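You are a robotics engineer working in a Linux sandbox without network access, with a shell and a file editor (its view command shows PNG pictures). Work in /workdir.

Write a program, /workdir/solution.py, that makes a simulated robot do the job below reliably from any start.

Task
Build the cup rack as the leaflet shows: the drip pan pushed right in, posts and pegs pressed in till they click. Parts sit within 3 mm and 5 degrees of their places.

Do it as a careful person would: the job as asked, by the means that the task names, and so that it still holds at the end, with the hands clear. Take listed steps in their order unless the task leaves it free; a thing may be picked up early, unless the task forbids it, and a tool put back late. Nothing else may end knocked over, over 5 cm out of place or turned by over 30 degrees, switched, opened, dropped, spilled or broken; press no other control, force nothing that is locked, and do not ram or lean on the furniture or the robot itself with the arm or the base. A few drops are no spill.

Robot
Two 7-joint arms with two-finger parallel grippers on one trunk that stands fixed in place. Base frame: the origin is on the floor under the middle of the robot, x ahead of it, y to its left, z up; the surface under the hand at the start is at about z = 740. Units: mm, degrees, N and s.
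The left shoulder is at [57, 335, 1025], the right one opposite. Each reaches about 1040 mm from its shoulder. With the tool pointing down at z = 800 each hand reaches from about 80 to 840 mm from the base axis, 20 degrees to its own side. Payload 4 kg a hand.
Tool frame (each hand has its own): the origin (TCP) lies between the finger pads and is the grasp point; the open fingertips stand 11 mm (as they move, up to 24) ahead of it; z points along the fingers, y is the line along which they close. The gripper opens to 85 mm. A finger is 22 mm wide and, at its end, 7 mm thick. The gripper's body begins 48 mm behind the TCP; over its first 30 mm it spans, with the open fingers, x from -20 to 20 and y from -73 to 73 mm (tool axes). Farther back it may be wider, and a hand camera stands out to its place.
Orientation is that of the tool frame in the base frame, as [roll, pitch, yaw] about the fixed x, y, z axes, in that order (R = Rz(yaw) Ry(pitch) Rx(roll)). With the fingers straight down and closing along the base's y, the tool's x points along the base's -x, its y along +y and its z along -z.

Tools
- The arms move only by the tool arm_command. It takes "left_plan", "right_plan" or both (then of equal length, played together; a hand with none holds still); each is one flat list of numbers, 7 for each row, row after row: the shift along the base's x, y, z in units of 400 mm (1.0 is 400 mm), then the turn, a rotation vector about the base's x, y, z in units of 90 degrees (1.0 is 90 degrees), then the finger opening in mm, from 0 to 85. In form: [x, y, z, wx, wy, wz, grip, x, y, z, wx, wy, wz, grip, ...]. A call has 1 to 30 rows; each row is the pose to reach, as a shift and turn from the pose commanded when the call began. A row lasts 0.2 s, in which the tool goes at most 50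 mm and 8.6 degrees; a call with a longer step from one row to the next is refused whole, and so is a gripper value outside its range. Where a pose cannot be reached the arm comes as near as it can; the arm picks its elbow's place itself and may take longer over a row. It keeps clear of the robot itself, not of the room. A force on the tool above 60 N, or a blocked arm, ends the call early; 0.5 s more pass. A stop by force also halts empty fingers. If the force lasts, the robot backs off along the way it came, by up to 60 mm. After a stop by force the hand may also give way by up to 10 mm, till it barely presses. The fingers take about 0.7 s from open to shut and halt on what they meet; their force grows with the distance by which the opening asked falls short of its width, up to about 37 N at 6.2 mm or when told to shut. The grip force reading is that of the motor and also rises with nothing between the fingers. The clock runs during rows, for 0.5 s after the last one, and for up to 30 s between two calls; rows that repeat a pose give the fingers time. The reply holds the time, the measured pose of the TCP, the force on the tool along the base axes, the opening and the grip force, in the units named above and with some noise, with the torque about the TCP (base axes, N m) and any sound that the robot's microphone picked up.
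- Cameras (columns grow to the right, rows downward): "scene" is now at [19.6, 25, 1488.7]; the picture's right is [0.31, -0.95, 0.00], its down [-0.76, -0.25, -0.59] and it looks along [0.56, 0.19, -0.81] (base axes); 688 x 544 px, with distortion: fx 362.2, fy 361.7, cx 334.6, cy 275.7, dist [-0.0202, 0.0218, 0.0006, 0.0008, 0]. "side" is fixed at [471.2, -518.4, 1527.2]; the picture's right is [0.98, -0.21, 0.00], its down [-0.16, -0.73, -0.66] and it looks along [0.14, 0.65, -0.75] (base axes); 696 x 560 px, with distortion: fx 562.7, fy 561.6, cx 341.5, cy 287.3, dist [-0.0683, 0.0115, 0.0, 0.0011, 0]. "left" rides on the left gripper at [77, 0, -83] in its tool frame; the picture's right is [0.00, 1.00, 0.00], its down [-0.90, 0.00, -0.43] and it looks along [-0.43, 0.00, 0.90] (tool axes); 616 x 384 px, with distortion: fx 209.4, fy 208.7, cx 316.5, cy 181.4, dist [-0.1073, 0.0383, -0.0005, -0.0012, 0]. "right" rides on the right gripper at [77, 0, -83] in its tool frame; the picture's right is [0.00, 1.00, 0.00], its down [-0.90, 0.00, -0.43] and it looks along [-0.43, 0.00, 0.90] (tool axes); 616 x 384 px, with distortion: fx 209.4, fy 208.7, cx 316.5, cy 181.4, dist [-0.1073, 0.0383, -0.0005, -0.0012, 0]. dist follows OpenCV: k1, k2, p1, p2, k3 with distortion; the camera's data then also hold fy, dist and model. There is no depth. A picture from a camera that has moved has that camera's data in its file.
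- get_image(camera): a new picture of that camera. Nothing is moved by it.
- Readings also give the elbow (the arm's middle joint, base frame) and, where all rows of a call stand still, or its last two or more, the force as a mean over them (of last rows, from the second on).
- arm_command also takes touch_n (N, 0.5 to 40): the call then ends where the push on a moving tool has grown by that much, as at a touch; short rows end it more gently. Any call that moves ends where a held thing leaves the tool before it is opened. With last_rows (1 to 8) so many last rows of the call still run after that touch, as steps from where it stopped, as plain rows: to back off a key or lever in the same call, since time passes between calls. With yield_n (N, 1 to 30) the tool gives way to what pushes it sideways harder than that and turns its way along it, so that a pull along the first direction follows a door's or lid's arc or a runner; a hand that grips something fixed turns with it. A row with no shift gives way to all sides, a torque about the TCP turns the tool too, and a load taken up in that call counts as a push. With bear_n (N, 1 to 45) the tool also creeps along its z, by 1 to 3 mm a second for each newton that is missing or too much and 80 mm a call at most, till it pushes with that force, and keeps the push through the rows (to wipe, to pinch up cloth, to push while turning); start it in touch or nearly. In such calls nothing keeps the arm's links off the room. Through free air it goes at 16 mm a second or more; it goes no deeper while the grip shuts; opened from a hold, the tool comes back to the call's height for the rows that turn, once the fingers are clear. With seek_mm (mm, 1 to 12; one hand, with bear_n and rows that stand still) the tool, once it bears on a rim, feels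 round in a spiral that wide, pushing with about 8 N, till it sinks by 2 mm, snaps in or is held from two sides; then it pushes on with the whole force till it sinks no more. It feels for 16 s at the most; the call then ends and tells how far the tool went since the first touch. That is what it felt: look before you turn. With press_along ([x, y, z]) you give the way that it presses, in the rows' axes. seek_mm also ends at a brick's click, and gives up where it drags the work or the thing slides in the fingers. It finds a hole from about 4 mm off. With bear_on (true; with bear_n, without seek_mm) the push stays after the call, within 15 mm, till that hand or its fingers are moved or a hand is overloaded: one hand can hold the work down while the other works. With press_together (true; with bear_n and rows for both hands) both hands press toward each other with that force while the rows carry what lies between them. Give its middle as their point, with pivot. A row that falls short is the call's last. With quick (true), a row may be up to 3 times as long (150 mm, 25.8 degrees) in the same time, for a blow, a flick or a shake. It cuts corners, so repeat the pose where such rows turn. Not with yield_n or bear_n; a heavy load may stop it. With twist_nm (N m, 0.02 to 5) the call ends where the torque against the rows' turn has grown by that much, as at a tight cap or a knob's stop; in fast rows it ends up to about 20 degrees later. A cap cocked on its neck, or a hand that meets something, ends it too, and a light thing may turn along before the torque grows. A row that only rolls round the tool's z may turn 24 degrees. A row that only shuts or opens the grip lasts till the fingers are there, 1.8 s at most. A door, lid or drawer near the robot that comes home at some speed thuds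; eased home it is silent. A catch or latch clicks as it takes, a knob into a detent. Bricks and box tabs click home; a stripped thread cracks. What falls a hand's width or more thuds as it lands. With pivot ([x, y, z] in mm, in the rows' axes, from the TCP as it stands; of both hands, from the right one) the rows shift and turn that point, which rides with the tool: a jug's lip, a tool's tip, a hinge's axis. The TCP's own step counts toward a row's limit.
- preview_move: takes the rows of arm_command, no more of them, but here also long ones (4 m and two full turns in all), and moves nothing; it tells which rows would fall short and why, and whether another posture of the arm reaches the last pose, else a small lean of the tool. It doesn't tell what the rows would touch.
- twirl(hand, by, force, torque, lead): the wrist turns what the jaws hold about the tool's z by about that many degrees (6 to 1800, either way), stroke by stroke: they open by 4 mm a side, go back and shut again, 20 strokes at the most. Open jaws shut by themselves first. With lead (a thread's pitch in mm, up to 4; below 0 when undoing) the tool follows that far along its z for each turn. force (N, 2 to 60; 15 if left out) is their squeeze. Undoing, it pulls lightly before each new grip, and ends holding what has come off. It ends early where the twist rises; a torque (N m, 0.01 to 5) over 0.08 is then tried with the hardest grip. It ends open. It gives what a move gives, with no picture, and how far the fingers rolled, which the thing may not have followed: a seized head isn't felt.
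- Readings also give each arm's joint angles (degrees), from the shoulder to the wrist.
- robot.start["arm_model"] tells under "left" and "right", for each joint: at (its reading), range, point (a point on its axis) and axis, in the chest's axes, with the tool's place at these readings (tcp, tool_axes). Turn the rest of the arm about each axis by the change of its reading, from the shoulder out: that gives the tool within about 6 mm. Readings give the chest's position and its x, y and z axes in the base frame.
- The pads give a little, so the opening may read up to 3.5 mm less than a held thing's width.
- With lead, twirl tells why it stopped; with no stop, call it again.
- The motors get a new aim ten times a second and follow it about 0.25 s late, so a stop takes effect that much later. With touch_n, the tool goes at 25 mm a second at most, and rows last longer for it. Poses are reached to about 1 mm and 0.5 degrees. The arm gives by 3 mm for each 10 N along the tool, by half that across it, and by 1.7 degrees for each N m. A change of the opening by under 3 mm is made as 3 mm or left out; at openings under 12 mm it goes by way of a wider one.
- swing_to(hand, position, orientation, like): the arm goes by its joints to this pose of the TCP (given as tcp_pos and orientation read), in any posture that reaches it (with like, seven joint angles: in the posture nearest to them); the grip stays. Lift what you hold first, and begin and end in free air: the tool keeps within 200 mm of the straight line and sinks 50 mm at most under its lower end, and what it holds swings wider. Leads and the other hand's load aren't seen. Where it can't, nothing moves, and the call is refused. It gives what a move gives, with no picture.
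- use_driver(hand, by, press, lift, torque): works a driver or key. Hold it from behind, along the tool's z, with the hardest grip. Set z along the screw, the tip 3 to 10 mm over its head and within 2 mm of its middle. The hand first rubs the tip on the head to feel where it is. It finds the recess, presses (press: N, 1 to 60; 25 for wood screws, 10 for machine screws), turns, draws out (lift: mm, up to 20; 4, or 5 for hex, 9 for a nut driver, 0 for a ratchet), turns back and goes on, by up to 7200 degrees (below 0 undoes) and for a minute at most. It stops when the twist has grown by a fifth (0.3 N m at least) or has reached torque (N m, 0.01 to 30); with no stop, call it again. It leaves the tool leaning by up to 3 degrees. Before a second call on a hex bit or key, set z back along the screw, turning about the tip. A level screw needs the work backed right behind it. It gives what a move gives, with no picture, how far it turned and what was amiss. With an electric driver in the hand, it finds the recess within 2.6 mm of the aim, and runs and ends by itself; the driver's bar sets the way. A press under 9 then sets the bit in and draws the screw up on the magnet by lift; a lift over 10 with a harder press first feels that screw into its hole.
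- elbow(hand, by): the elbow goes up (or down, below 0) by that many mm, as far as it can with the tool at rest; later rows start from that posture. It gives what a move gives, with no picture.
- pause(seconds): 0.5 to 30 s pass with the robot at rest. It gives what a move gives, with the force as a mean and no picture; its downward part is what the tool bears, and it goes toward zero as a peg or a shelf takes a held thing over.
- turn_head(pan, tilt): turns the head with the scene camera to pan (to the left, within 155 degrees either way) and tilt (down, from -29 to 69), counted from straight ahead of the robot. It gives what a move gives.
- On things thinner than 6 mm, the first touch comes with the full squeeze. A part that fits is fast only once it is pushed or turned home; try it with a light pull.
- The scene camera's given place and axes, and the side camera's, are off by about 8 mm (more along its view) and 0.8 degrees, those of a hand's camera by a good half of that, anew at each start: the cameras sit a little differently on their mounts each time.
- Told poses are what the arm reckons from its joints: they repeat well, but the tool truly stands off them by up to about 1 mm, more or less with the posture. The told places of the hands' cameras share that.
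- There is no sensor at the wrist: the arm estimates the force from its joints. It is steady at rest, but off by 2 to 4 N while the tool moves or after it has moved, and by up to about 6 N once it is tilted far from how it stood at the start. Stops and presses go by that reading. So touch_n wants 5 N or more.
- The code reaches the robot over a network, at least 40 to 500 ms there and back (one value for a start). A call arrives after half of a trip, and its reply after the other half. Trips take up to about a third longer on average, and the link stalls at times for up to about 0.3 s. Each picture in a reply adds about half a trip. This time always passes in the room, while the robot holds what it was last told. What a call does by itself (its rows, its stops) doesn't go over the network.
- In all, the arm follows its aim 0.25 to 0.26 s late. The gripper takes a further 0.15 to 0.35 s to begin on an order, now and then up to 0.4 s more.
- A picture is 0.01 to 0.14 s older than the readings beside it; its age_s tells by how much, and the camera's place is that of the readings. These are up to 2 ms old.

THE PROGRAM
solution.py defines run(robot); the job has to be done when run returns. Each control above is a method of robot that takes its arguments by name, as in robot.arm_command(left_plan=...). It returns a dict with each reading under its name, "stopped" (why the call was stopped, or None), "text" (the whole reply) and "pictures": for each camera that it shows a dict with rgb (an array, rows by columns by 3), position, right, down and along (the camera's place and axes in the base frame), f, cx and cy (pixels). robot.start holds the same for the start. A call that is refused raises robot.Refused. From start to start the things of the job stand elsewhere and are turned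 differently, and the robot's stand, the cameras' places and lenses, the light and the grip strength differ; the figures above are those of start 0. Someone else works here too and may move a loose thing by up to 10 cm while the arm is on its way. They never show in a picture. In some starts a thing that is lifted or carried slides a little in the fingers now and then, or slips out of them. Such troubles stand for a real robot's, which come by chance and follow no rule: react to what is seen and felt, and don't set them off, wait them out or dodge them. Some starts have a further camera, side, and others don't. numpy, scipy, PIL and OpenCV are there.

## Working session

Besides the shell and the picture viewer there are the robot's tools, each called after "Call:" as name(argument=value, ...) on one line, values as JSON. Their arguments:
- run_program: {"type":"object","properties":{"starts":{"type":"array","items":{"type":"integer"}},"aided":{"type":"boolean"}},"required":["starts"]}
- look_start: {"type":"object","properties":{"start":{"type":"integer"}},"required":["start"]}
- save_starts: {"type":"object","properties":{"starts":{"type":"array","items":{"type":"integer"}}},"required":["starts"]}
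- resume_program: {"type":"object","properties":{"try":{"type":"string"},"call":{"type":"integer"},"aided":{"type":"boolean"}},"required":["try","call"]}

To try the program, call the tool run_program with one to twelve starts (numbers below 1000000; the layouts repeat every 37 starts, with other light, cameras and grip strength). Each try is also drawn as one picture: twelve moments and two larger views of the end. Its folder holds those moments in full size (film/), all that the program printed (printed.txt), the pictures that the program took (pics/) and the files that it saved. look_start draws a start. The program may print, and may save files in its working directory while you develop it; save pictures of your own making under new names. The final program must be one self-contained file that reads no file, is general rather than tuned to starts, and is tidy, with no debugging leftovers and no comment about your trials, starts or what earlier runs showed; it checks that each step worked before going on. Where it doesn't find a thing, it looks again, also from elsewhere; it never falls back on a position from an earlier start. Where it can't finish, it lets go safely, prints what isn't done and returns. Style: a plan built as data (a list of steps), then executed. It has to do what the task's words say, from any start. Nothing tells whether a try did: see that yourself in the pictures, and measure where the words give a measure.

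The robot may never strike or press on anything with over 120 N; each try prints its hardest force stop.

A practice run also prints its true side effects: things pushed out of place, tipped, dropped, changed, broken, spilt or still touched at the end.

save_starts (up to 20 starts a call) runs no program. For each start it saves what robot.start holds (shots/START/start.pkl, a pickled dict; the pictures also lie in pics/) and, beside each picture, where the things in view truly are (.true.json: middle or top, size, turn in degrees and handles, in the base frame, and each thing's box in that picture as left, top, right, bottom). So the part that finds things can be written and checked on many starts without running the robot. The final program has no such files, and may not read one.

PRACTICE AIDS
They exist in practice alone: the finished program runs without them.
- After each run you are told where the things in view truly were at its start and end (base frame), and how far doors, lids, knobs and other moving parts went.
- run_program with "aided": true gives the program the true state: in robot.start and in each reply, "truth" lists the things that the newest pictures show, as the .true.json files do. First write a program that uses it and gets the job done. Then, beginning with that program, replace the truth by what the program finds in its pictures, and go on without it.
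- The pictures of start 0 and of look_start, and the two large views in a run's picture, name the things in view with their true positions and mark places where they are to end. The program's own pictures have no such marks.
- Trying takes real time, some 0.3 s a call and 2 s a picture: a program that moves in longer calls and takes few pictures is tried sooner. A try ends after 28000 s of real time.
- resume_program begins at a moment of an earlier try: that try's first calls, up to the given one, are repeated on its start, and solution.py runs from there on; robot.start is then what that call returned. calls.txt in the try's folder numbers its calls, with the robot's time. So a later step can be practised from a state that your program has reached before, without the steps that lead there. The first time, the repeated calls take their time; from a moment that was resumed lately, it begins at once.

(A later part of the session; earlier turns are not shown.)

View /workdir/v/a.png

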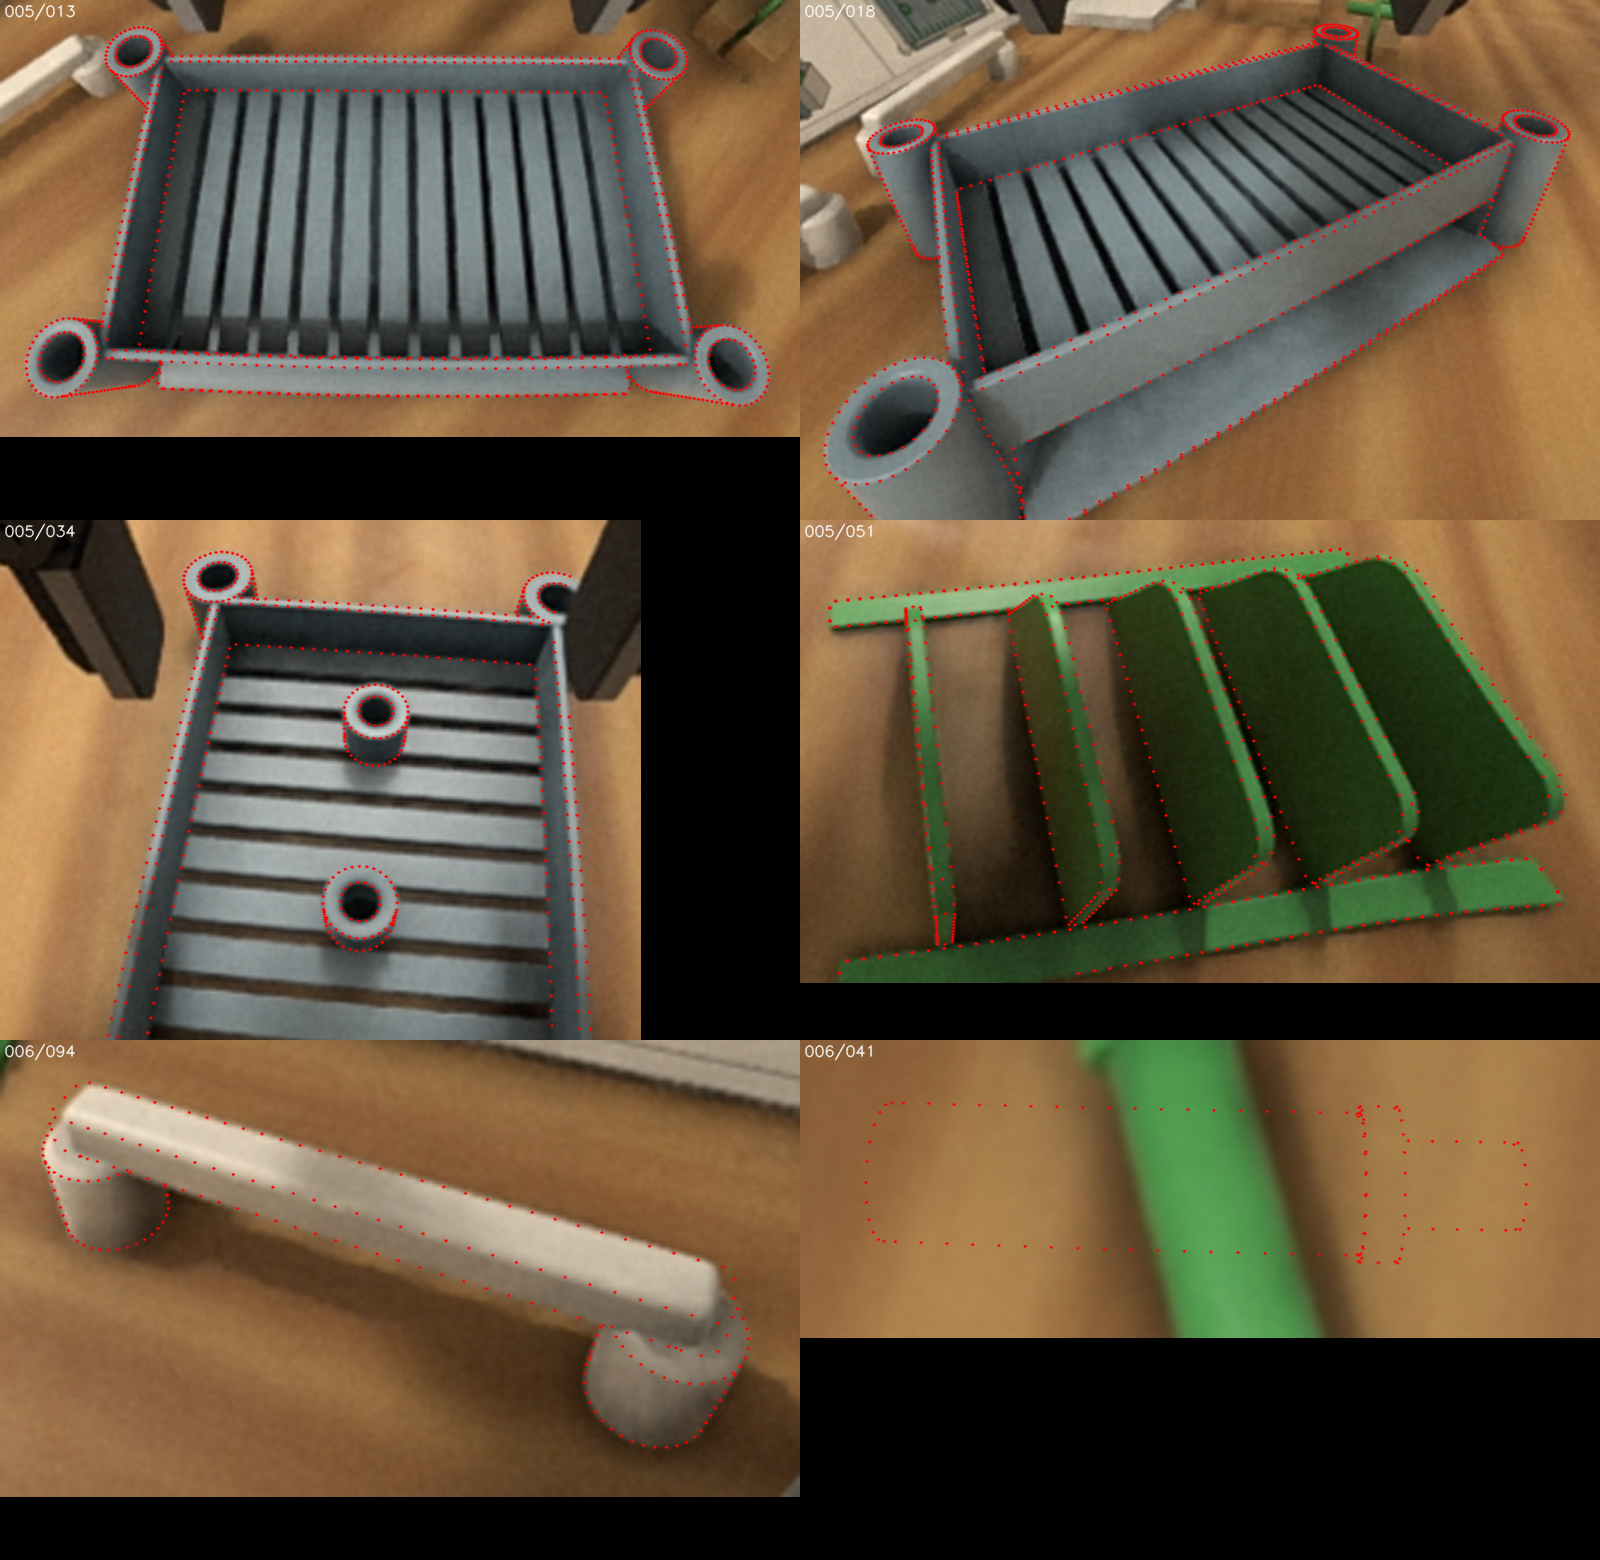

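```bash
cd /workdir && ls -la . src runs && cat src/a_geom.py src/b_hand.py
```

```text
.:
total 104
drwxr-xr-x  8 agent agent 4096 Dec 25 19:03 .
drwxr-xr-x 22 root  root  4096 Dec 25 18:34 ..
-rw-r--r--  1 agent agent 5131 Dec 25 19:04 ba.py
-rw-r--r--  1 agent agent 1880 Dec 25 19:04 ba2.py
-rw-r--r--  1 agent agent 6242 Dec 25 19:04 cams0.pkl
-rw-r--r--  1 agent agent 1475 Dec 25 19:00 dev.py
-rw-r--r--  1 agent agent  968 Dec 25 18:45 geo.py
-rw-r--r--  1 agent agent 4689 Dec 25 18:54 kin0.py
-rw-r--r--  1 agent agent 3146 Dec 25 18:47 lib0.py
-rw-r--r--  1 agent agent 2329 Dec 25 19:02 par.pkl
drwxr-xr-x  2 agent agent 4096 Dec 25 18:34 pics
-rw-r--r--  1 agent agent 4007 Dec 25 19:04 pm.py
-rw-r--r--  1 agent agent 1348 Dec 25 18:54 prog.py
drwxr-xr-x  6 agent agent 4096 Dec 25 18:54 runs
drwxr-xr-x 42 agent agent 4096 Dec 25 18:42 shots
-rw-r--r--  1 agent agent  699 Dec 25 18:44 show.py
-rw-r--r--  1 agent agent 6037 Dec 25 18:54 solution.py
drwxr-xr-x  2 agent agent 4096 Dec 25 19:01 src
drwxr-xr-x  3 agent agent 4096 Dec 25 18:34 start0
-rw-r--r--  1 agent agent  926 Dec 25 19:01 t1.py
-rw-r--r--  1 agent agent 1023 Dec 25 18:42 tab.py
drwxr-xr-x  2 agent agent 4096 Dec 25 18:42 v

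runs:
total 24
drwxr-xr-x 6 agent agent 4096 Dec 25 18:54 .
drwxr-xr-x 8 agent agent 4096 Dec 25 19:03 ..
drwxr-xr-x 4 agent agent 4096 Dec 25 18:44 003_start0
drwxr-xr-x 4 agent agent 4096 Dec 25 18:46 004_start0
drwxr-xr-x 4 agent agent 4096 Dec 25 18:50 005_start0
drwxr-xr-x 4 agent agent 4096 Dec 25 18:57 006_start0

src:
total 28
drwxr-xr-x 2 agent agent 4096 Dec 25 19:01 .
drwxr-xr-x 8 agent agent 4096 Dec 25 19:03 ..
-rw-r--r-- 1 agent agent 6782 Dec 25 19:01 a_geom.py
-rw-r--r-- 1 agent agent 1390 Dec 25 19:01 b_hand.py
-rw-r--r-- 1 agent agent 7985 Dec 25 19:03 c_vision.py
import functools
import itertools

import cv2
import numpy as np
from scipy.spatial import ConvexHull
from scipy.spatial.transform import Rotation

# ----------------------------------------------------------------------------
# Poses (4 x 4 matrices; mm and degrees)
# ----------------------------------------------------------------------------


def pose(shift=(0, 0, 0), turn=(0, 0, 0)):
    """The pose with this origin and this rotation vector."""
    T = np.eye(4)
    T[:3, :3] = cv2.Rodrigues(np.radians(np.asarray(turn, float)))[0]
    T[:3, 3] = shift
    return T


def at(x=0, y=0, z=0, yaw=0):
    return pose((x, y, z), (0, 0, yaw))


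def inv(T):
    U = np.eye(4)
    U[:3, :3] = T[:3, :3].T
    U[:3, 3] = -T[:3, :3].T @ T[:3, 3]
    return U


def apply(T, points):
    return np.asarray(points, float) @ T[:3, :3].T + T[:3, 3]


def turn_of(T):
    return Rotation.from_matrix(T[:3, :3]).as_rotvec(degrees=True)


def yaw_of(T):
    return np.degrees(np.arctan2(T[1, 0], T[0, 0]))


def wrap(angle):
    return (angle + 180) % 360 - 180


def norm(v):
    return float(np.linalg.norm(v))


def unit(v):
    v = np.asarray(v, float)
    return v / np.maximum(np.linalg.norm(v, axis=-1, keepdims=True), 1e-9)


def shifted(T, shift):
    """The same pose, moved along the base axes."""
    return pose(shift) @ T


def turned(T, turn, about=None):
    """The same pose, turned about base axes through a point (its origin by default)."""
    about = T[:3, 3] if about is None else np.asarray(about, float)
    return pose(about, turn) @ pose(-about) @ T


def gap(A, B):
    """Distance and angle between two poses."""
    return norm(A[:3, 3] - B[:3, 3]), norm(turn_of(inv(A) @ B))


# ----------------------------------------------------------------------------
# Solid models: unions of convex pieces, with the edges that a camera can see
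# ----------------------------------------------------------------------------


class Piece:
    """A convex solid. `lines` are its straight edges, `rings` its round ones."""

    def __init__(self, corners, lines=(), rings=(), side=None):
        self.corners = np.array(corners, float)
        self.lines, self.rings, self.side = list(lines), list(rings), side


def prism(outline, axis, low, high):
    """A convex outline, drawn out along an axis (0, 1, 2) from low to high."""
    ends = [np.insert(np.array(outline, float), axis, level, axis=1) for level in (low, high)]
    lines = [(e[i - 1], e[i]) for e in ends for i in range(len(e))] + list(zip(*ends))
    return Piece(np.vstack(ends), lines)


def box(x, y, z):
    return prism([(x[0], y[0]), (x[1], y[0]), (x[1], y[1]), (x[0], y[1])], 2, *z)


def rod(radius, z, x=0, y=0, bore=None):
    """An upright cylinder, with the mouth of a bore in its top if given."""
    a = np.linspace(0, 2 * np.pi, 16, endpoint=False)
    corners = [(x + radius * np.cos(t), y + radius * np.sin(t), level) for level in z for t in a]
    rings = [(x, y, level, radius) for level in z]
    if bore:
        rings.append((x, y, z[1], bore))
    return Piece(corners, rings=rings, side=(x, y, z[0], z[1], radius))


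class Model:
    def __init__(self, pieces, spacing=4.0):
        self.pieces = pieces
        self.corners = np.vstack([p.corners for p in pieces])
        planes = [np.unique(ConvexHull(p.corners).equations.round(6), axis=0) for p in pieces]
        self.planes = np.vstack(planes)
        self.first = np.cumsum([0] + [len(p) for p in planes[:-1]])
        self.spacing = spacing
        self.points, self.tangents = self._edges()
        self.sides = self._sides()

    def _along(self, length):
        n = max(1, round(length / self.spacing))
        return (np.arange(n) + 0.5) / n

    def _edges(self):
        points, tangents = [np.zeros((0, 3))], [np.zeros((0, 3))]
        for piece in self.pieces:
            for a, b in piece.lines:
                if norm(b - a) > 3.5:
                    t = self._along(norm(b - a))
                    points.append(a + t[:, None] * (b - a))
                    tangents.append(np.tile(unit(b - a), (len(t), 1)))
        points, tangents = np.vstack(points), np.vstack(tangents)
        # A seam between flush pieces has solid on exactly half of its sides, or on all.
        u = unit(np.cross(tangents, [0.31, 0.52, 0.79]))
        v = np.cross(tangents, u)
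        around = np.linspace(0, 2 * np.pi, 16, endpoint=False)
        solid = np.mean([self.depth(points + 0.3 * (np.cos(a) * u + np.sin(a) * v)) > 0
                         for a in around], axis=0)
        real = (solid < 0.47) | ((solid > 0.6) & (solid < 0.9))
        points, tangents = [points[real]], [tangents[real]]
        for piece in self.pieces:
            for x, y, z, r in piece.rings:
                a = 2 * np.pi * self._along(4 * np.pi * r)
                points.append(np.c_[x + r * np.cos(a), y + r * np.sin(a), z + 0 * a])
                tangents.append(np.c_[-np.sin(a), np.cos(a), 0 * a])
        return np.vstack(points), np.vstack(tangents)

    def _sides(self):
        rows = [(x, y, z0 + t * (z1 - z0), r)
                for x, y, z0, z1, r in (p.side for p in self.pieces if p.side)
                for t in self._along(1.5 * abs(z1 - z0)) if abs(z1 - z0) > 3.5]
        return np.array(rows).reshape(-1, 4)

    def depth(self, points):
        """How far inside the solid each point is (below zero: at least that far outside)."""
        d = points @ self.planes[:, :3].T + self.planes[:, 3]
        return -np.maximum.reduceat(d, self.first, axis=1).min(axis=1)

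    def hides(self, eye, points, margin=-0.25):
        """Which of the points the solid, grown by margin, hides from the eye."""
        normals = self.planes[:, :3].astype(np.float32)
        start = (normals @ eye + self.planes[:, 3] - margin).astype(np.float32)
        rate = (points - eye).astype(np.float32) @ normals.T
        rate[np.abs(rate) < 1e-6] = 1e-6
        t = -start / rate
        enter = np.maximum.reduceat(np.where(rate < 0, t, 0), self.first, axis=1)
        leave = np.minimum.reduceat(np.where(rate > 0, t, 1), self.first, axis=1)
        return (np.maximum(enter, 0) < np.minimum(leave, 1)).any(axis=1)

    def outline(self, eye):
        """All edge points with their tangents, the flanks of the cylinders included."""
        centre, r = self.sides[:, :3], self.sides[:, 3:]
        to_eye = (eye - centre) * [1, 1, 0]
        cos = np.clip(r / np.maximum(np.linalg.norm(to_eye, axis=1, keepdims=True), 1e-6), 0, 1)
        u = unit(to_eye)
        v = np.cross([0, 0, 1], u) * np.sqrt(1 - cos ** 2)
        flanks = np.vstack([centre + r * (u * cos + v), centre + r * (u * cos - v)])
        return (np.vstack([self.points, flanks]),
                np.vstack([self.tangents, np.tile([0, 0, 1.0], (len(flanks), 1))]))

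# ----------------------------------------------------------------------------
# The gripper (tool frame)
# ----------------------------------------------------------------------------

FULL_OPENING = 85.0


def tip_reach(opening):
    """How far the fingertips stand ahead of the TCP; they swing forward as they shut."""
    return np.sqrt(57.5 ** 2 - (opening / 2 - 5.7) ** 2) - 33.0


@functools.lru_cache(maxsize=None)
def _fingers_model(opening):
    half, tip = opening / 2, tip_reach(opening)
    pieces = [rod(38, (-140, -76)), box((-20, 20), (-32, 32), (-100, -63))]
    for s in (1, -1):
        pad = [(half, tip), (half + 7.5, tip), (half + 11, tip - 22), (half + 13, tip - 38), (half, tip - 38)]
        knuckle = [(half + 1, tip - 38), (half + 13, tip - 34), (half + 32, tip - 50), (half + 32, tip - 57),
                   (half + 1, tip - 50)]
        inner = [(half + 1, tip - 42), (half + 13, tip - 42), (20, -80), (7, -80)]
        outer = [(half + 20, tip - 50), (half + 32, tip - 50), (52 + 0.25 * half + 8, -72 - 0.35 * half),
                 (52 + 0.25 * half - 8, -80 - 0.35 * half)]
        for outline, width in ((pad, 11), (knuckle, 13.5), (inner, 19.5), (outer, 13.5)):
            pieces.append(prism([(s * y, z) for y, z in outline], 0, -width, width))
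    return Model(pieces)


def fingers_model(opening):
    return _fingers_model(2 * round(opening / 2))
```

```bash
cd /workdir && cat src/c_vision.py && cat dev.py
```

```text
# ----------------------------------------------------------------------------
# Pictures, and fitting models to their edges
# ----------------------------------------------------------------------------


class View:
    """A picture with the pose of its camera, and of the hand that carries the camera."""

    def __init__(self, picture, tool=None, opening=None):
        self.rgb = np.ascontiguousarray(picture["rgb"][:, :, :3])
        self.size = np.array(self.rgb.shape[1::-1])
        self.focal = np.array([picture["f"], picture.get("fy", picture["f"])], float)
        self.centre = np.array([picture["cx"], picture["cy"]], float)
        self.dist = np.array(picture.get("dist", np.zeros(5)), float)
        self.told = np.eye(4)
        axes = np.array([picture["right"], picture["down"], picture["along"]], float).T
        self.told[:3, :3] = Rotation.from_matrix(axes).as_matrix()
        self.told[:3, 3] = picture["position"]
        self.camera = self.told
        self.tool, self.opening = tool, opening
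        self.tone = cv2.GaussianBlur(self.rgb.astype(np.float32), (0, 0), 0.5)

    @property
    def eye(self):
        return self.camera[:3, 3]

    def pixels(self, local):
        """Pixel places of points given in the camera's frame."""
        z = np.maximum(local[..., 2], 1.0)
        x, y = local[..., 0] / z, local[..., 1] / z
        k1, k2, p1, p2, k3 = self.dist
        r2 = np.minimum(x * x + y * y, 6.0)
        radial = 1 + r2 * (k1 + r2 * (k2 + r2 * k3))
        u = x * radial + 2 * p1 * x * y + p2 * (r2 + 2 * x * x)
        v = y * radial + 2 * p2 * x * y + p1 * (r2 + 2 * y * y)
        return np.stack([u, v], axis=-1) * self.focal + self.centre

    def project(self, points):
        return self.pixels(apply(inv(self.camera), points))

    def inside(self, uv, border=3):
        return ((uv > border) & (uv < self.size - 1 - border)).all(axis=-1)

    def edge_points(self, model, T, others=()):
        """The model's edge points (own frame) that show in this picture when it is at T."""
        eye = apply(inv(T), self.eye)
        points, tangents = model.outline(eye)
        local = apply(inv(self.camera) @ T, points)
        keep = (local[:, 2] > 15) & self.inside(self.pixels(local))
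        points, tangents = points[keep], tangents[keep]
        blockers = [(model, T, -0.25)] + [(m, U, 0.3) for m, U in others]
        if self.tool is not None:
            blockers.append((fingers_model(self.opening), self.tool, 1.0))
        for blocker, U, margin in blockers:
            keep = ~blocker.hides(apply(inv(U), self.eye), apply(inv(U) @ T, points), margin)
            points, tangents = points[keep], tangents[keep]
        return points, tangents

    def edges_near(self, uv, along, reach):
        """Places (pixels across the edge) and strengths of the best edges near each point."""
        across = along[:, ::-1] * [-1, 1]
        steps = np.arange(-reach - 1, reach + 1.01, 0.5)
        profile = 0
        for slide in (-1.0, 0.0, 1.0):
            grid = (uv + slide * along)[:, None] + steps[None, :, None] * across[:, None]
            profile = profile + cv2.remap(self.tone, grid.astype(np.float32), None,
                                          cv2.INTER_CUBIC, borderMode=cv2.BORDER_REPLICATE)
        slope = (profile[:, 2:] - profile[:, :-2]) / 3
        grey = slope.mean(axis=2)
        g = np.sqrt(grey ** 2 + 3 * ((slope - grey[..., None]) ** 2).sum(axis=2))
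        left, mid, right = g[:, :-2], g[:, 1:-1], g[:, 2:]
        level = profile[:, 2:-2].mean(axis=2) / 3 + 25
        peak = np.where((mid > left) & (mid >= right), mid / level, 0)
        place = steps[2:-2] + 0.25 * (left - right) / np.minimum(left - 2 * mid + right, -1e-9)
        best = np.argsort(-peak, axis=1)[:, :4]
        peak, place = np.take_along_axis(peak, best, 1), np.take_along_axis(place, best, 1)
        strength = peak ** 2 / (peak ** 2 + EDGE_CONTRAST ** 2)
        return np.where(peak > 0, place, 0), strength, across


EDGE_CONTRAST = 0.045


class Match:
    """A model's visible edge points in one picture, with the picture's edges near them."""

    def __init__(self, view, model, T, reach, others=()):
        self.view = view
        points, tangents = view.edge_points(model, T, others)
        uv = view.project(apply(T, points))
        step = view.project(apply(T, points + 0.5 * tangents)) - uv
        length = np.linalg.norm(step, axis=1)
        keep = length > 0.04
        self.points, self.uv = points[keep], uv[keep]
        self.weight = np.minimum(1.0, length[keep] * model.spacing * 0.7)
        self.place, self.strength = np.zeros((2, 0, 4))
        self.across = np.zeros((0, 2))
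        if keep.any():
            self.place, self.strength, self.across = view.edges_near(self.uv, unit(step[keep]), reach)

    def offsets(self, in_camera):
        """How far each point has moved across its edge with the model at this pose."""
        return ((self.view.pixels(apply(in_camera, self.points)) - self.uv) * self.across).sum(axis=1)

    def pull(self, offsets, width):
        """Where each point is drawn to, relative to its present place, and how strongly."""
        miss = self.place - offsets[:, None]
        like = self.strength * np.exp(-0.5 * (miss / width) ** 2)
        total = like.sum(axis=1)
        return (like * miss).sum(axis=1) / (total + 1e-9), self.weight * total / (total + 0.15)

    def support(self, offsets, width=0.9):
        miss = self.place - offsets[:, None]
        return (self.strength * np.exp(-0.5 * (miss / width) ** 2)).max(axis=1, initial=0)


def adjust(scene, spread, reaches, others=()):
    """Finds the parameters at which models lie on the pictures' edges.

    scene(x) lists (view, camera pose, model, model pose); spread is what is known of x
    beforehand (zero mean). Gives x, its covariance and the share of edges that were found.
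    """
    spread = np.asarray(spread, float)
    x = np.zeros(len(spread))

    def in_cameras(x):
        return [inv(camera) @ T for _, camera, _, T in scene(x)]

    for reach in reaches:
        matches = []
        for view, camera, model, T in scene(x):
            view.camera = camera
            matches.append(Match(view, model, T, reach, others))
        before = np.concatenate([m.offsets(U) for m, U in zip(matches, in_cameras(x))])
        rates = np.array([np.concatenate([m.offsets(U) for m, U in zip(matches, in_cameras(x + 0.05 * e))])
                          - before for e in np.eye(len(x))]).T / 0.05
        cuts = np.cumsum([len(m.points) for m in matches])[:-1]
        change = np.zeros(len(x))
        for width in np.maximum(0.55, reach * np.array([0.6, 0.6, 0.45, 0.45, 0.35, 0.35, 0.3])):
            pulls = [m.pull(o, width) for m, o in zip(matches, np.split(rates @ change, cuts))]
            miss, weight = (np.concatenate(column) for column in zip(*pulls))
            information = (rates.T * weight) @ rates + np.diag(spread ** -2)
            change += np.linalg.solve(information, rates.T @ (weight * miss) - (x + change) / spread ** 2)
        x += change
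    support = np.concatenate([m.support(o) for m, o in zip(matches, np.split(rates @ change, cuts))])
    weight = np.concatenate([m.weight for m in matches])
    return x, np.linalg.inv(information), float(support @ weight / (weight.sum() + 8))


class Fit:
    """A model fitted to pictures from a first guess T.

    spread: how far the guess may be off, along and about the axes of `frame` (T if not given).
    """

    def __init__(self, model, T, views, spread, reaches=(5, 3, 2, 2), others=(), frame=None):
        frame = T if frame is None else frame
        rest = inv(frame) @ T

        def placed(x):
            return frame @ pose(x[:3], x[3:]) @ rest

        x, covariance, self.score = adjust(
            lambda x: [(v, v.camera, model, placed(x)) for v in views], spread, reaches, others)
        self.pose, self.change, self.error = placed(x), x, np.sqrt(np.diag(covariance))
"""development helpers"""
import json, glob, os, sys, pickle, numpy as np, cv2
def src(*names):
    g = {}
    for n in names: exec(compile(open(f'/workdir/src/{n}.py').read(), n, 'exec'), g)
    return g
def loadpic(f):
    f = f[:-4] if f.endswith('.png') else f
    c = json.load(open(f+'.json'))
    for k in ('position','right','down','along','dist'): c[k]=np.array(c[k],float)
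    c['rgb']=cv2.imread(f+'.png')[:,:,::-1].copy()
    return c
def tile(ims, cols):
    h=max(i.shape[0] for i in ims); w=max(i.shape[1] for i in ims)
    rows=(len(ims)+cols-1)//cols
    o=np.zeros((rows*h,cols*w,3),np.uint8)
    for k,i in enumerate(ims): o[k//cols*h:k//cols*h+i.shape[0],k%cols*w:k%cols*w+i.shape[1]]=i
    return o
def overlay(rgb, uvs, size=600, pad=12, label='', flip=True, cols=((0,0,255),(255,0,255),(0,255,255),(255,255,0)), box=None):
    allp=np.vstack([u for u in uvs if len(u)]) if box is None else np.array(box,float)
    H,W=rgb.shape[:2]
    lo=np.maximum(allp.min(0)-pad,0).astype(int); hi=np.minimum(allp.max(0)+pad,[W,H]).astype(int)
    sc=size/max(hi-lo)
    im=cv2.resize(np.ascontiguousarray(rgb[lo[1]:hi[1],lo[0]:hi[0],::-1]),None,fx=sc,fy=sc,interpolation=cv2.INTER_CUBIC)
    for u,c in zip(uvs,cols):
        for p in u:
            q=((p-lo+0.5)*sc-0.5)*16
            cv2.circle(im,(int(q[0]),int(q[1])),14,c,-1,cv2.LINE_AA,4)
    if flip: im=im[::-1,::-1].copy()
    cv2.putText(im,label,(4,16),0,0.5,(255,255,255),1,cv2.LINE_AA)
    return im
```

```bash
cd /workdir && cat pm.py && cat kin0.py && cat tab.py && cat show.py
```

```text
# parametric models for measuring
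from dev import *
G=src('a_geom','b_hand','c_vision'); globals().update(G)
def m_base(p):
    P=[rod(p['r'],(0,p['h']),sx*p['ax'],sy*p['ay'],p['bore']) for sx in (1,-1) for sy in (1,-1)]
    ox,oy,ix,iy,wh=p['ox'],p['oy'],p['ix'],p['iy'],p['wh']
    P+=[box((ix,ox),(-oy,oy),(0,wh)),box((-ox,-ix),(-oy,oy),(0,wh)),box((-ox,ox),(iy,oy),(0,wh)),box((-ox,ox),(-oy,-iy),(p['slot'],wh))]
    P+=[box((-ix,ix),(-iy,iy),(p['slot'],p['fl'])), box((-p['lipx'],p['lipx']),(-p['lip'],oy),(0,p['sill']))]
    return P
def m_tier(p):
    P=[rod(p['r'],(0,p['h']),sx*p['ax'],sy*p['ay'],p['bore']) for sx in (1,-1) for sy in (1,-1)]
    ox,oy,ix,iy,wh=p['ox'],p['oy'],p['ix'],p['iy'],p['wh']
    P+=[box((ix,ox),(-oy,oy),(0,wh)),box((-ox,-ix),(-oy,oy),(0,wh)),box((-ox,ox),(iy,oy),(0,wh)),box((-ox,ox),(-oy,-iy),(0,wh))]
    P+=[box((-ix,ix),(-iy,iy),(0,p['fl']))]
    P+=[rod(p['sr'],(p['fl'],p['sh']),k*p['sx'],0,p['sb']) for k in (-1,0,1)]
    return P
def m_comb(p):
    P=[box((-p['l'],p['l']),(p['ri'],p['ro']),(0,p['rh'])),box((-p['l'],p['l']),(-p['ro'],-p['ri']),(0,p['rh']))]
    o=[(-p['fb'],p['f0']),(p['fb'],p['f0']),(p['fm'],p['fz']),(p['ft'],p['h']),(-p['ft'],p['h']),(-p['fm'],p['fz'])]
    P+=[prism(o,0,k*p['pitch']-p['t'],k*p['pitch']+p['t']) for k in range(-2,3)]
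    return P
def m_bar(p):
    P=[rod(p['r'],(0,p['ch']),0,s*p['ay']) for s in (1,-1)]
    P+=[rod(p['nr'],(p['ch'],p['b0']),0,s*p['ay']) for s in (1,-1)]
    P+=[box((-p['w'],p['w']),(-p['l'],p['l']),(p['b0'],p['h']))]
    return P
def m_pan(p):
    ox,y0,y1,t,h=p['ox'],p['y0'],p['y1'],p['t'],p['h']
    P=[box((-ox,ox),(y0,y1),(0,p['fl'])),box((ox-t,ox),(y0,y1),(0,h)),box((-ox,-ox+t),(y0,y1),(0,h)),box((-ox,ox),(y0,y0+t),(0,h)),box((-ox,ox),(y1-t,y1),(0,h))]
    P+=[box((-p['tw'],p['tw']),(p['ty0'],p['ty1']),(p['tz0'],p['th'])),box((-p['nw'],p['nw']),(p['ty1'],y0),(p['tz0'],p['nz']))]
    return P
def m_holder(p):
    x0,x1,y,t,h=p['x0'],p['x1'],p['y'],p['t'],p['h']
    P=[box((x0,x1),(-y,y),(0,2)),box((x0,x0+t),(-y,y),(0,h)),box((x1-t,x1),(-y,y),(0,h)),box((x0,x1),(-y,-y+t),(0,h)),box((x0,x1),(y-t,y),(0,h))]
    P+=[box((p['hx'],x0),(-p['hy'],p['hy']),(p['hz1']-2.5,p['hz1'])),box((p['hx'],p['hx']+2),(-p['hy'],p['hy']),(p['hz0'],p['hz1']))]
    for s in (1,-1):
        yy=sorted((s*p['g0'],s*p['g1']))
        P+=[box((x0+t,x0+t+p['gd']),yy,(2,p['gz'])),box((x1-t-p['gd'],x1-t),yy,(2,p['gz']))]
    return P
def m_peg(p): return [rod(p['r0'],(0,p['z1'])),rod(p['r1'],(p['z1'],p['z2'])),rod(p['r2'],(p['z2'],p['h']))]
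def m_posts(p):
    P=[box((-108,108),(-42,42),(0,24))]
    for k in (-90,-30,30,90):
        P+=[rod(p['r1'],(24,p['z2']),k,p['y']),rod(p['r2'],(p['z2'],p['h']),k,p['y'])]
    P+=[rod(p['hr'],(23.9,24.1),k*p['hx'],p['hy']) for k in (-1,0,1)]
    return P
def m_div(p): return [box((-p['w'],p['w']),(-1.5,1.5),(4,p['h'])),box((-30,30),(2,20),(0,24)),box((-30,30),(-20,-2),(0,24))]
PAR=dict(
 base=dict(r=12,h=56,ax=108,ay=58,bore=7.5,ox=98,oy=57,ix=95.5,iy=54.5,wh=48,slot=24,fl=26,sill=3,lip=68,lipx=95),
 tier=dict(r=11.5,h=24,ax=108,ay=58,bore=7,ox=98,oy=57,ix=95.5,iy=54.5,wh=22,fl=3,sr=10,sh=17,sx=60,sb=5.5),
 comb=dict(l=94.5,ri=45.5,ro=53.5,rh=3,fb=46,f0=1,fm=36,fz=40,ft=30,h=46,pitch=35,t=1.5),
 bar=dict(r=11.5,ch=18,ay=58,nr=7,b0=25,w=7,l=65,h=34),
 pan=dict(ox=86.5,y0=-47,y1=69,t=2,h=12,fl=2,tw=18,ty0=-69,ty1=-65,tz0=2,th=30,nw=18,nz=5),
 holder=dict(x0=-19,x1=27,y=43,t=2,h=80,hx=-27,hy=38,hz0=35,hz1=48,g0=2.5,g1=4.5,gd=4,gz=76),
 peg=dict(r0=5,z1=12,r1=9,z2=15,r2=6.5,h=64),
 posts=dict(r1=9.5,z2=112,r2=6,h=148,y=21.5,hr=5.5,hx=60,hy=-24),
 div=dict(w=19.5,h=94))
CAM=np.eye(4); CAM[:3,:3]=Rotation.from_matrix(np.array([[0,1,0],[-0.903,0,-0.4298],[-0.4298,0,0.903]]).T).as_matrix(); CAM[:3,3]=[77,0,-83.4]
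def hview(f):
    v=View(loadpic(f),np.eye(4),85); v.tool=v.told@inv(CAM); v.side=f.split('_')[-1][:-4]; v.name=f.split('/')[-3][:3]+'/'+f.split('/')[-1][:3]; return v
def peg_pose(x,y,yaw): return at(x,y,748,yaw)@pose(turn=(0,93,0))@at(0,0,-32)
import numpy as np, cv2, time
from scipy.spatial.transform import Rotation as Rot

def rpy(o): return Rot.from_euler('xyz', o, degrees=True).as_matrix()
def rotv(w): return cv2.Rodrigues(np.radians(np.asarray(w, float)))[0]
def logr(R): return Rot.from_matrix(R).as_rotvec(degrees=True)
def rz(a): return rotv([0, 0, a])
def ry(a): return rotv([0, a, 0])
def rx(a): return rotv([a, 0, 0])
DOWN = np.diag([-1., 1., -1.])
CAM_P = np.array([77., 0, -83.5])
CAM_R = np.array([[0,1,0],[-0.903,0,-0.43],[-0.43,0,0.903]]).T

class Chain:
    def __init__(s, start, side):
        m = start['arm_model'][side]
        s.sign = 1 if side == 'left' else -1
        s.q0 = np.array(m['at']); s.lo, s.hi = np.array(m['range']).T
        s.pt = np.array(m['point']) + start['chest position']
        s.ax = np.array(m['axis']); s.ax /= np.linalg.norm(s.ax, axis=1, keepdims=True)
        s.p0 = np.array(m['tcp']) + start['chest position']
        s.R0 = Rot.from_matrix(np.array(m['tool_axes']).T).as_matrix()
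    def fk(s, q):
        R, t = np.eye(3), np.zeros(3); pts, axs = np.zeros((7, 3)), np.zeros((7, 3))
        for i in range(7):
            pts[i], axs[i] = R @ s.pt[i] + t, R @ s.ax[i]
            R = R @ rotv(s.ax[i]*(q[i]-s.q0[i])); t = pts[i] - R @ s.pt[i]
        return R @ s.p0 + t, R @ s.R0, pts, axs
    def ik(s, p, R, q, pref=None):
        q = np.array(q, float)
        for it in range(60):
            fp, fR, pts, axs = s.fk(q)
            e = np.r_[(p - fp)/300, np.radians(logr(R @ fR.T))]
            J = np.vstack([np.cross(axs, fp - pts).T/300, axs.T])
            Ji = J.T @ np.linalg.inv(J @ J.T + 1e-3*np.eye(6))
            dq = np.degrees(Ji @ e)
            if pref is not None and it < 40:
                dq += (np.eye(7) - Ji @ J) @ ((pref - q)*[1, 0, 1, 0, 0, 0, 0])*0.3
            q = np.clip(q + dq*min(1, 20/max(abs(dq).max(), 1e-9)), s.lo+3, s.hi-3)
        return q, np.linalg.norm(e)*300

class Arm:
    def __init__(s, robot, name):
        s.robot, s.name = robot, name
        s.last = robot.start; s.chain = Chain(robot.start, name)
        s.p, s.R = s.meas(); s.g = 85; s.yaw = 0
    def meas(s):
        return np.array(s.last[s.name+'_tcp_pos'], float), rpy(s.last[s.name+'_orientation'])
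    @property
    def q(s): return np.array(s.last[s.name+'_joint angles'])
    def move(s, p=None, R=None, g=None, step=40, astep=8, hold=0, **kw):
        p = s.p if p is None else np.array(p, float); R = s.R if R is None else R; g = s.g if g is None else g
        while True:
            d = p - s.p; w = logr(R @ s.R.T)
            n = int(max(1, np.ceil(np.linalg.norm(d)/step), np.ceil(np.linalg.norm(w)/astep)))
            m = min(n, 30-hold)
            rows = [[*(d*k/n/400), *(w*k/n/90), g] for k in range(1, m+1)]
            rows += [rows[-1]]*(hold if m == n else 0)
            s.last = s.robot.arm_command(**{s.name+'_plan': [float(v) for r in rows for v in r]}, **kw)
            s.p = s.p + d*m/n; s.R = rotv(w*m/n) @ s.R; s.g = g
            odd = [k for k in s.last if 'near as' in k or 'short' in k]
            if s.last['stopped'] or odd:
                print('STOP', s.last['stopped'], [(k, s.last[k]) for k in odd]); s.p, s.R = s.meas(); return False
            if m == n: break
        return True
    def swing(s, p, R, j7=None):
        best = None
        for j in (-120, 0, 120):
            pref = np.array([-20*s.chain.sign*1, 45, -30, 80, 20, 70, j], float)
            pref[0] = -20 if s.name == 'left' else -20
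            q, e = s.chain.ik(np.array(p, float), R, pref, pref)
            if best is None or e < best[1] - 0.1: best = q, e
        if best[1] > 1: print('no ik', p, best); return False
        try:
            s.last = s.robot.swing_to(hand=s.name, position=[float(v) for v in p], orientation=Rot.from_matrix(R).as_euler('xyz', degrees=True).tolist(), like=best[0].tolist())
        except s.robot.Refused as ex:
            print('refused', ex); return False
        s.p, s.R = np.array(p, float), R
        print('swing', best[0].round(), s.q, s.last['time'], (s.meas()[0]-s.p).round(1), s.last['stopped'])
        return True
    def view(s, tgt, yaw, dist, pitch=0, off=0):
        R = rz(yaw) @ ry(-pitch) @ DOWN
        d = R @ CAM_R @ np.array([0, -np.sin(np.radians(off)), np.cos(np.radians(off))])
        return np.array(tgt) - d*dist - R @ CAM_P, R
    def look(s, tgt, yaw, dist, pitch=0, off=0, safe=1000):
        p, R = s.view(tgt, yaw, dist, pitch, off)
        s.move([s.p[0], s.p[1], max(s.p[2], safe)])
        if s.swing([p[0], p[1], max(p[2], safe)], R) and s.move(p):
            s.robot.get_image(camera=s.name)
            print('look', s.name, tgt, yaw, pitch, p.round(), s.q)
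import json,pickle,collections,glob,os
rows=collections.defaultdict(list)
for s in range(40):
    seen={}
    for c in ['scene','side','left','right']:
        f=f'shots/{s}/pics/000_{c}.true.json'
        if not os.path.exists(f): continue
        for t in json.load(open(f))['things']:
            seen[(t['name'],tuple(t.get('centre',[0])))]=t
    for t in seen.values(): rows[t['name']].append((s,t))
for n,l in rows.items():
    print('==',n, set(tuple(t['size']) for s,t in l), set(k for s,t in l for k in t))
    if n=='rack post': print(set((t['tilt'],t['centre'][2]) for s,t in l), len(l)); continue
    print('; '.join(f"{s}:({t['centre'][0]:.0f},{t['centre'][1]:.0f},{t['centre'][2]:.0f}) y{t['yaw']:.0f}"+(f" t{t['tilt']}" if t['tilt'] else '') for s,t in l))
for s in range(40):
    st=pickle.load(open(f'shots/{s}/start.pkl','rb'))
    p=st['pictures']
    print(s,st['left_tcp_pos'],st['right_tcp_pos'],st['chest position'],st['head pan, tilt'],p['scene']['f'],p['left']['f'],p['left']['rgb'].shape,list(p))
import sys, cv2, numpy as np
# show.py out scale cols [flip] files...
out, sc, cols = sys.argv[1], float(sys.argv[2]), int(sys.argv[3])
fs = sys.argv[4:]
flip = fs[0]=='flip'
if flip: fs=fs[1:]
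ims=[]
for f in fs:
    im=cv2.imread(f)
    if flip: im=im[::-1,::-1].copy()
    im=cv2.resize(im,None,fx=sc,fy=sc,interpolation=cv2.INTER_CUBIC if sc>1 else cv2.INTER_AREA)
    cv2.putText(im,f.split('/')[-1][:-4],(5,18),0,0.6,(0,255,255),2)
    ims.append(im)
h=max(i.shape[0] for i in ims); w=max(i.shape[1] for i in ims)
rows=(len(ims)+cols-1)//cols
o=np.zeros((rows*h,cols*w,3),np.uint8)
for k,i in enumerate(ims): o[k//cols*h:k//cols*h+i.shape[0],k%cols*w:k%cols*w+i.shape[1]]=i
cv2.imwrite(out,o)
```

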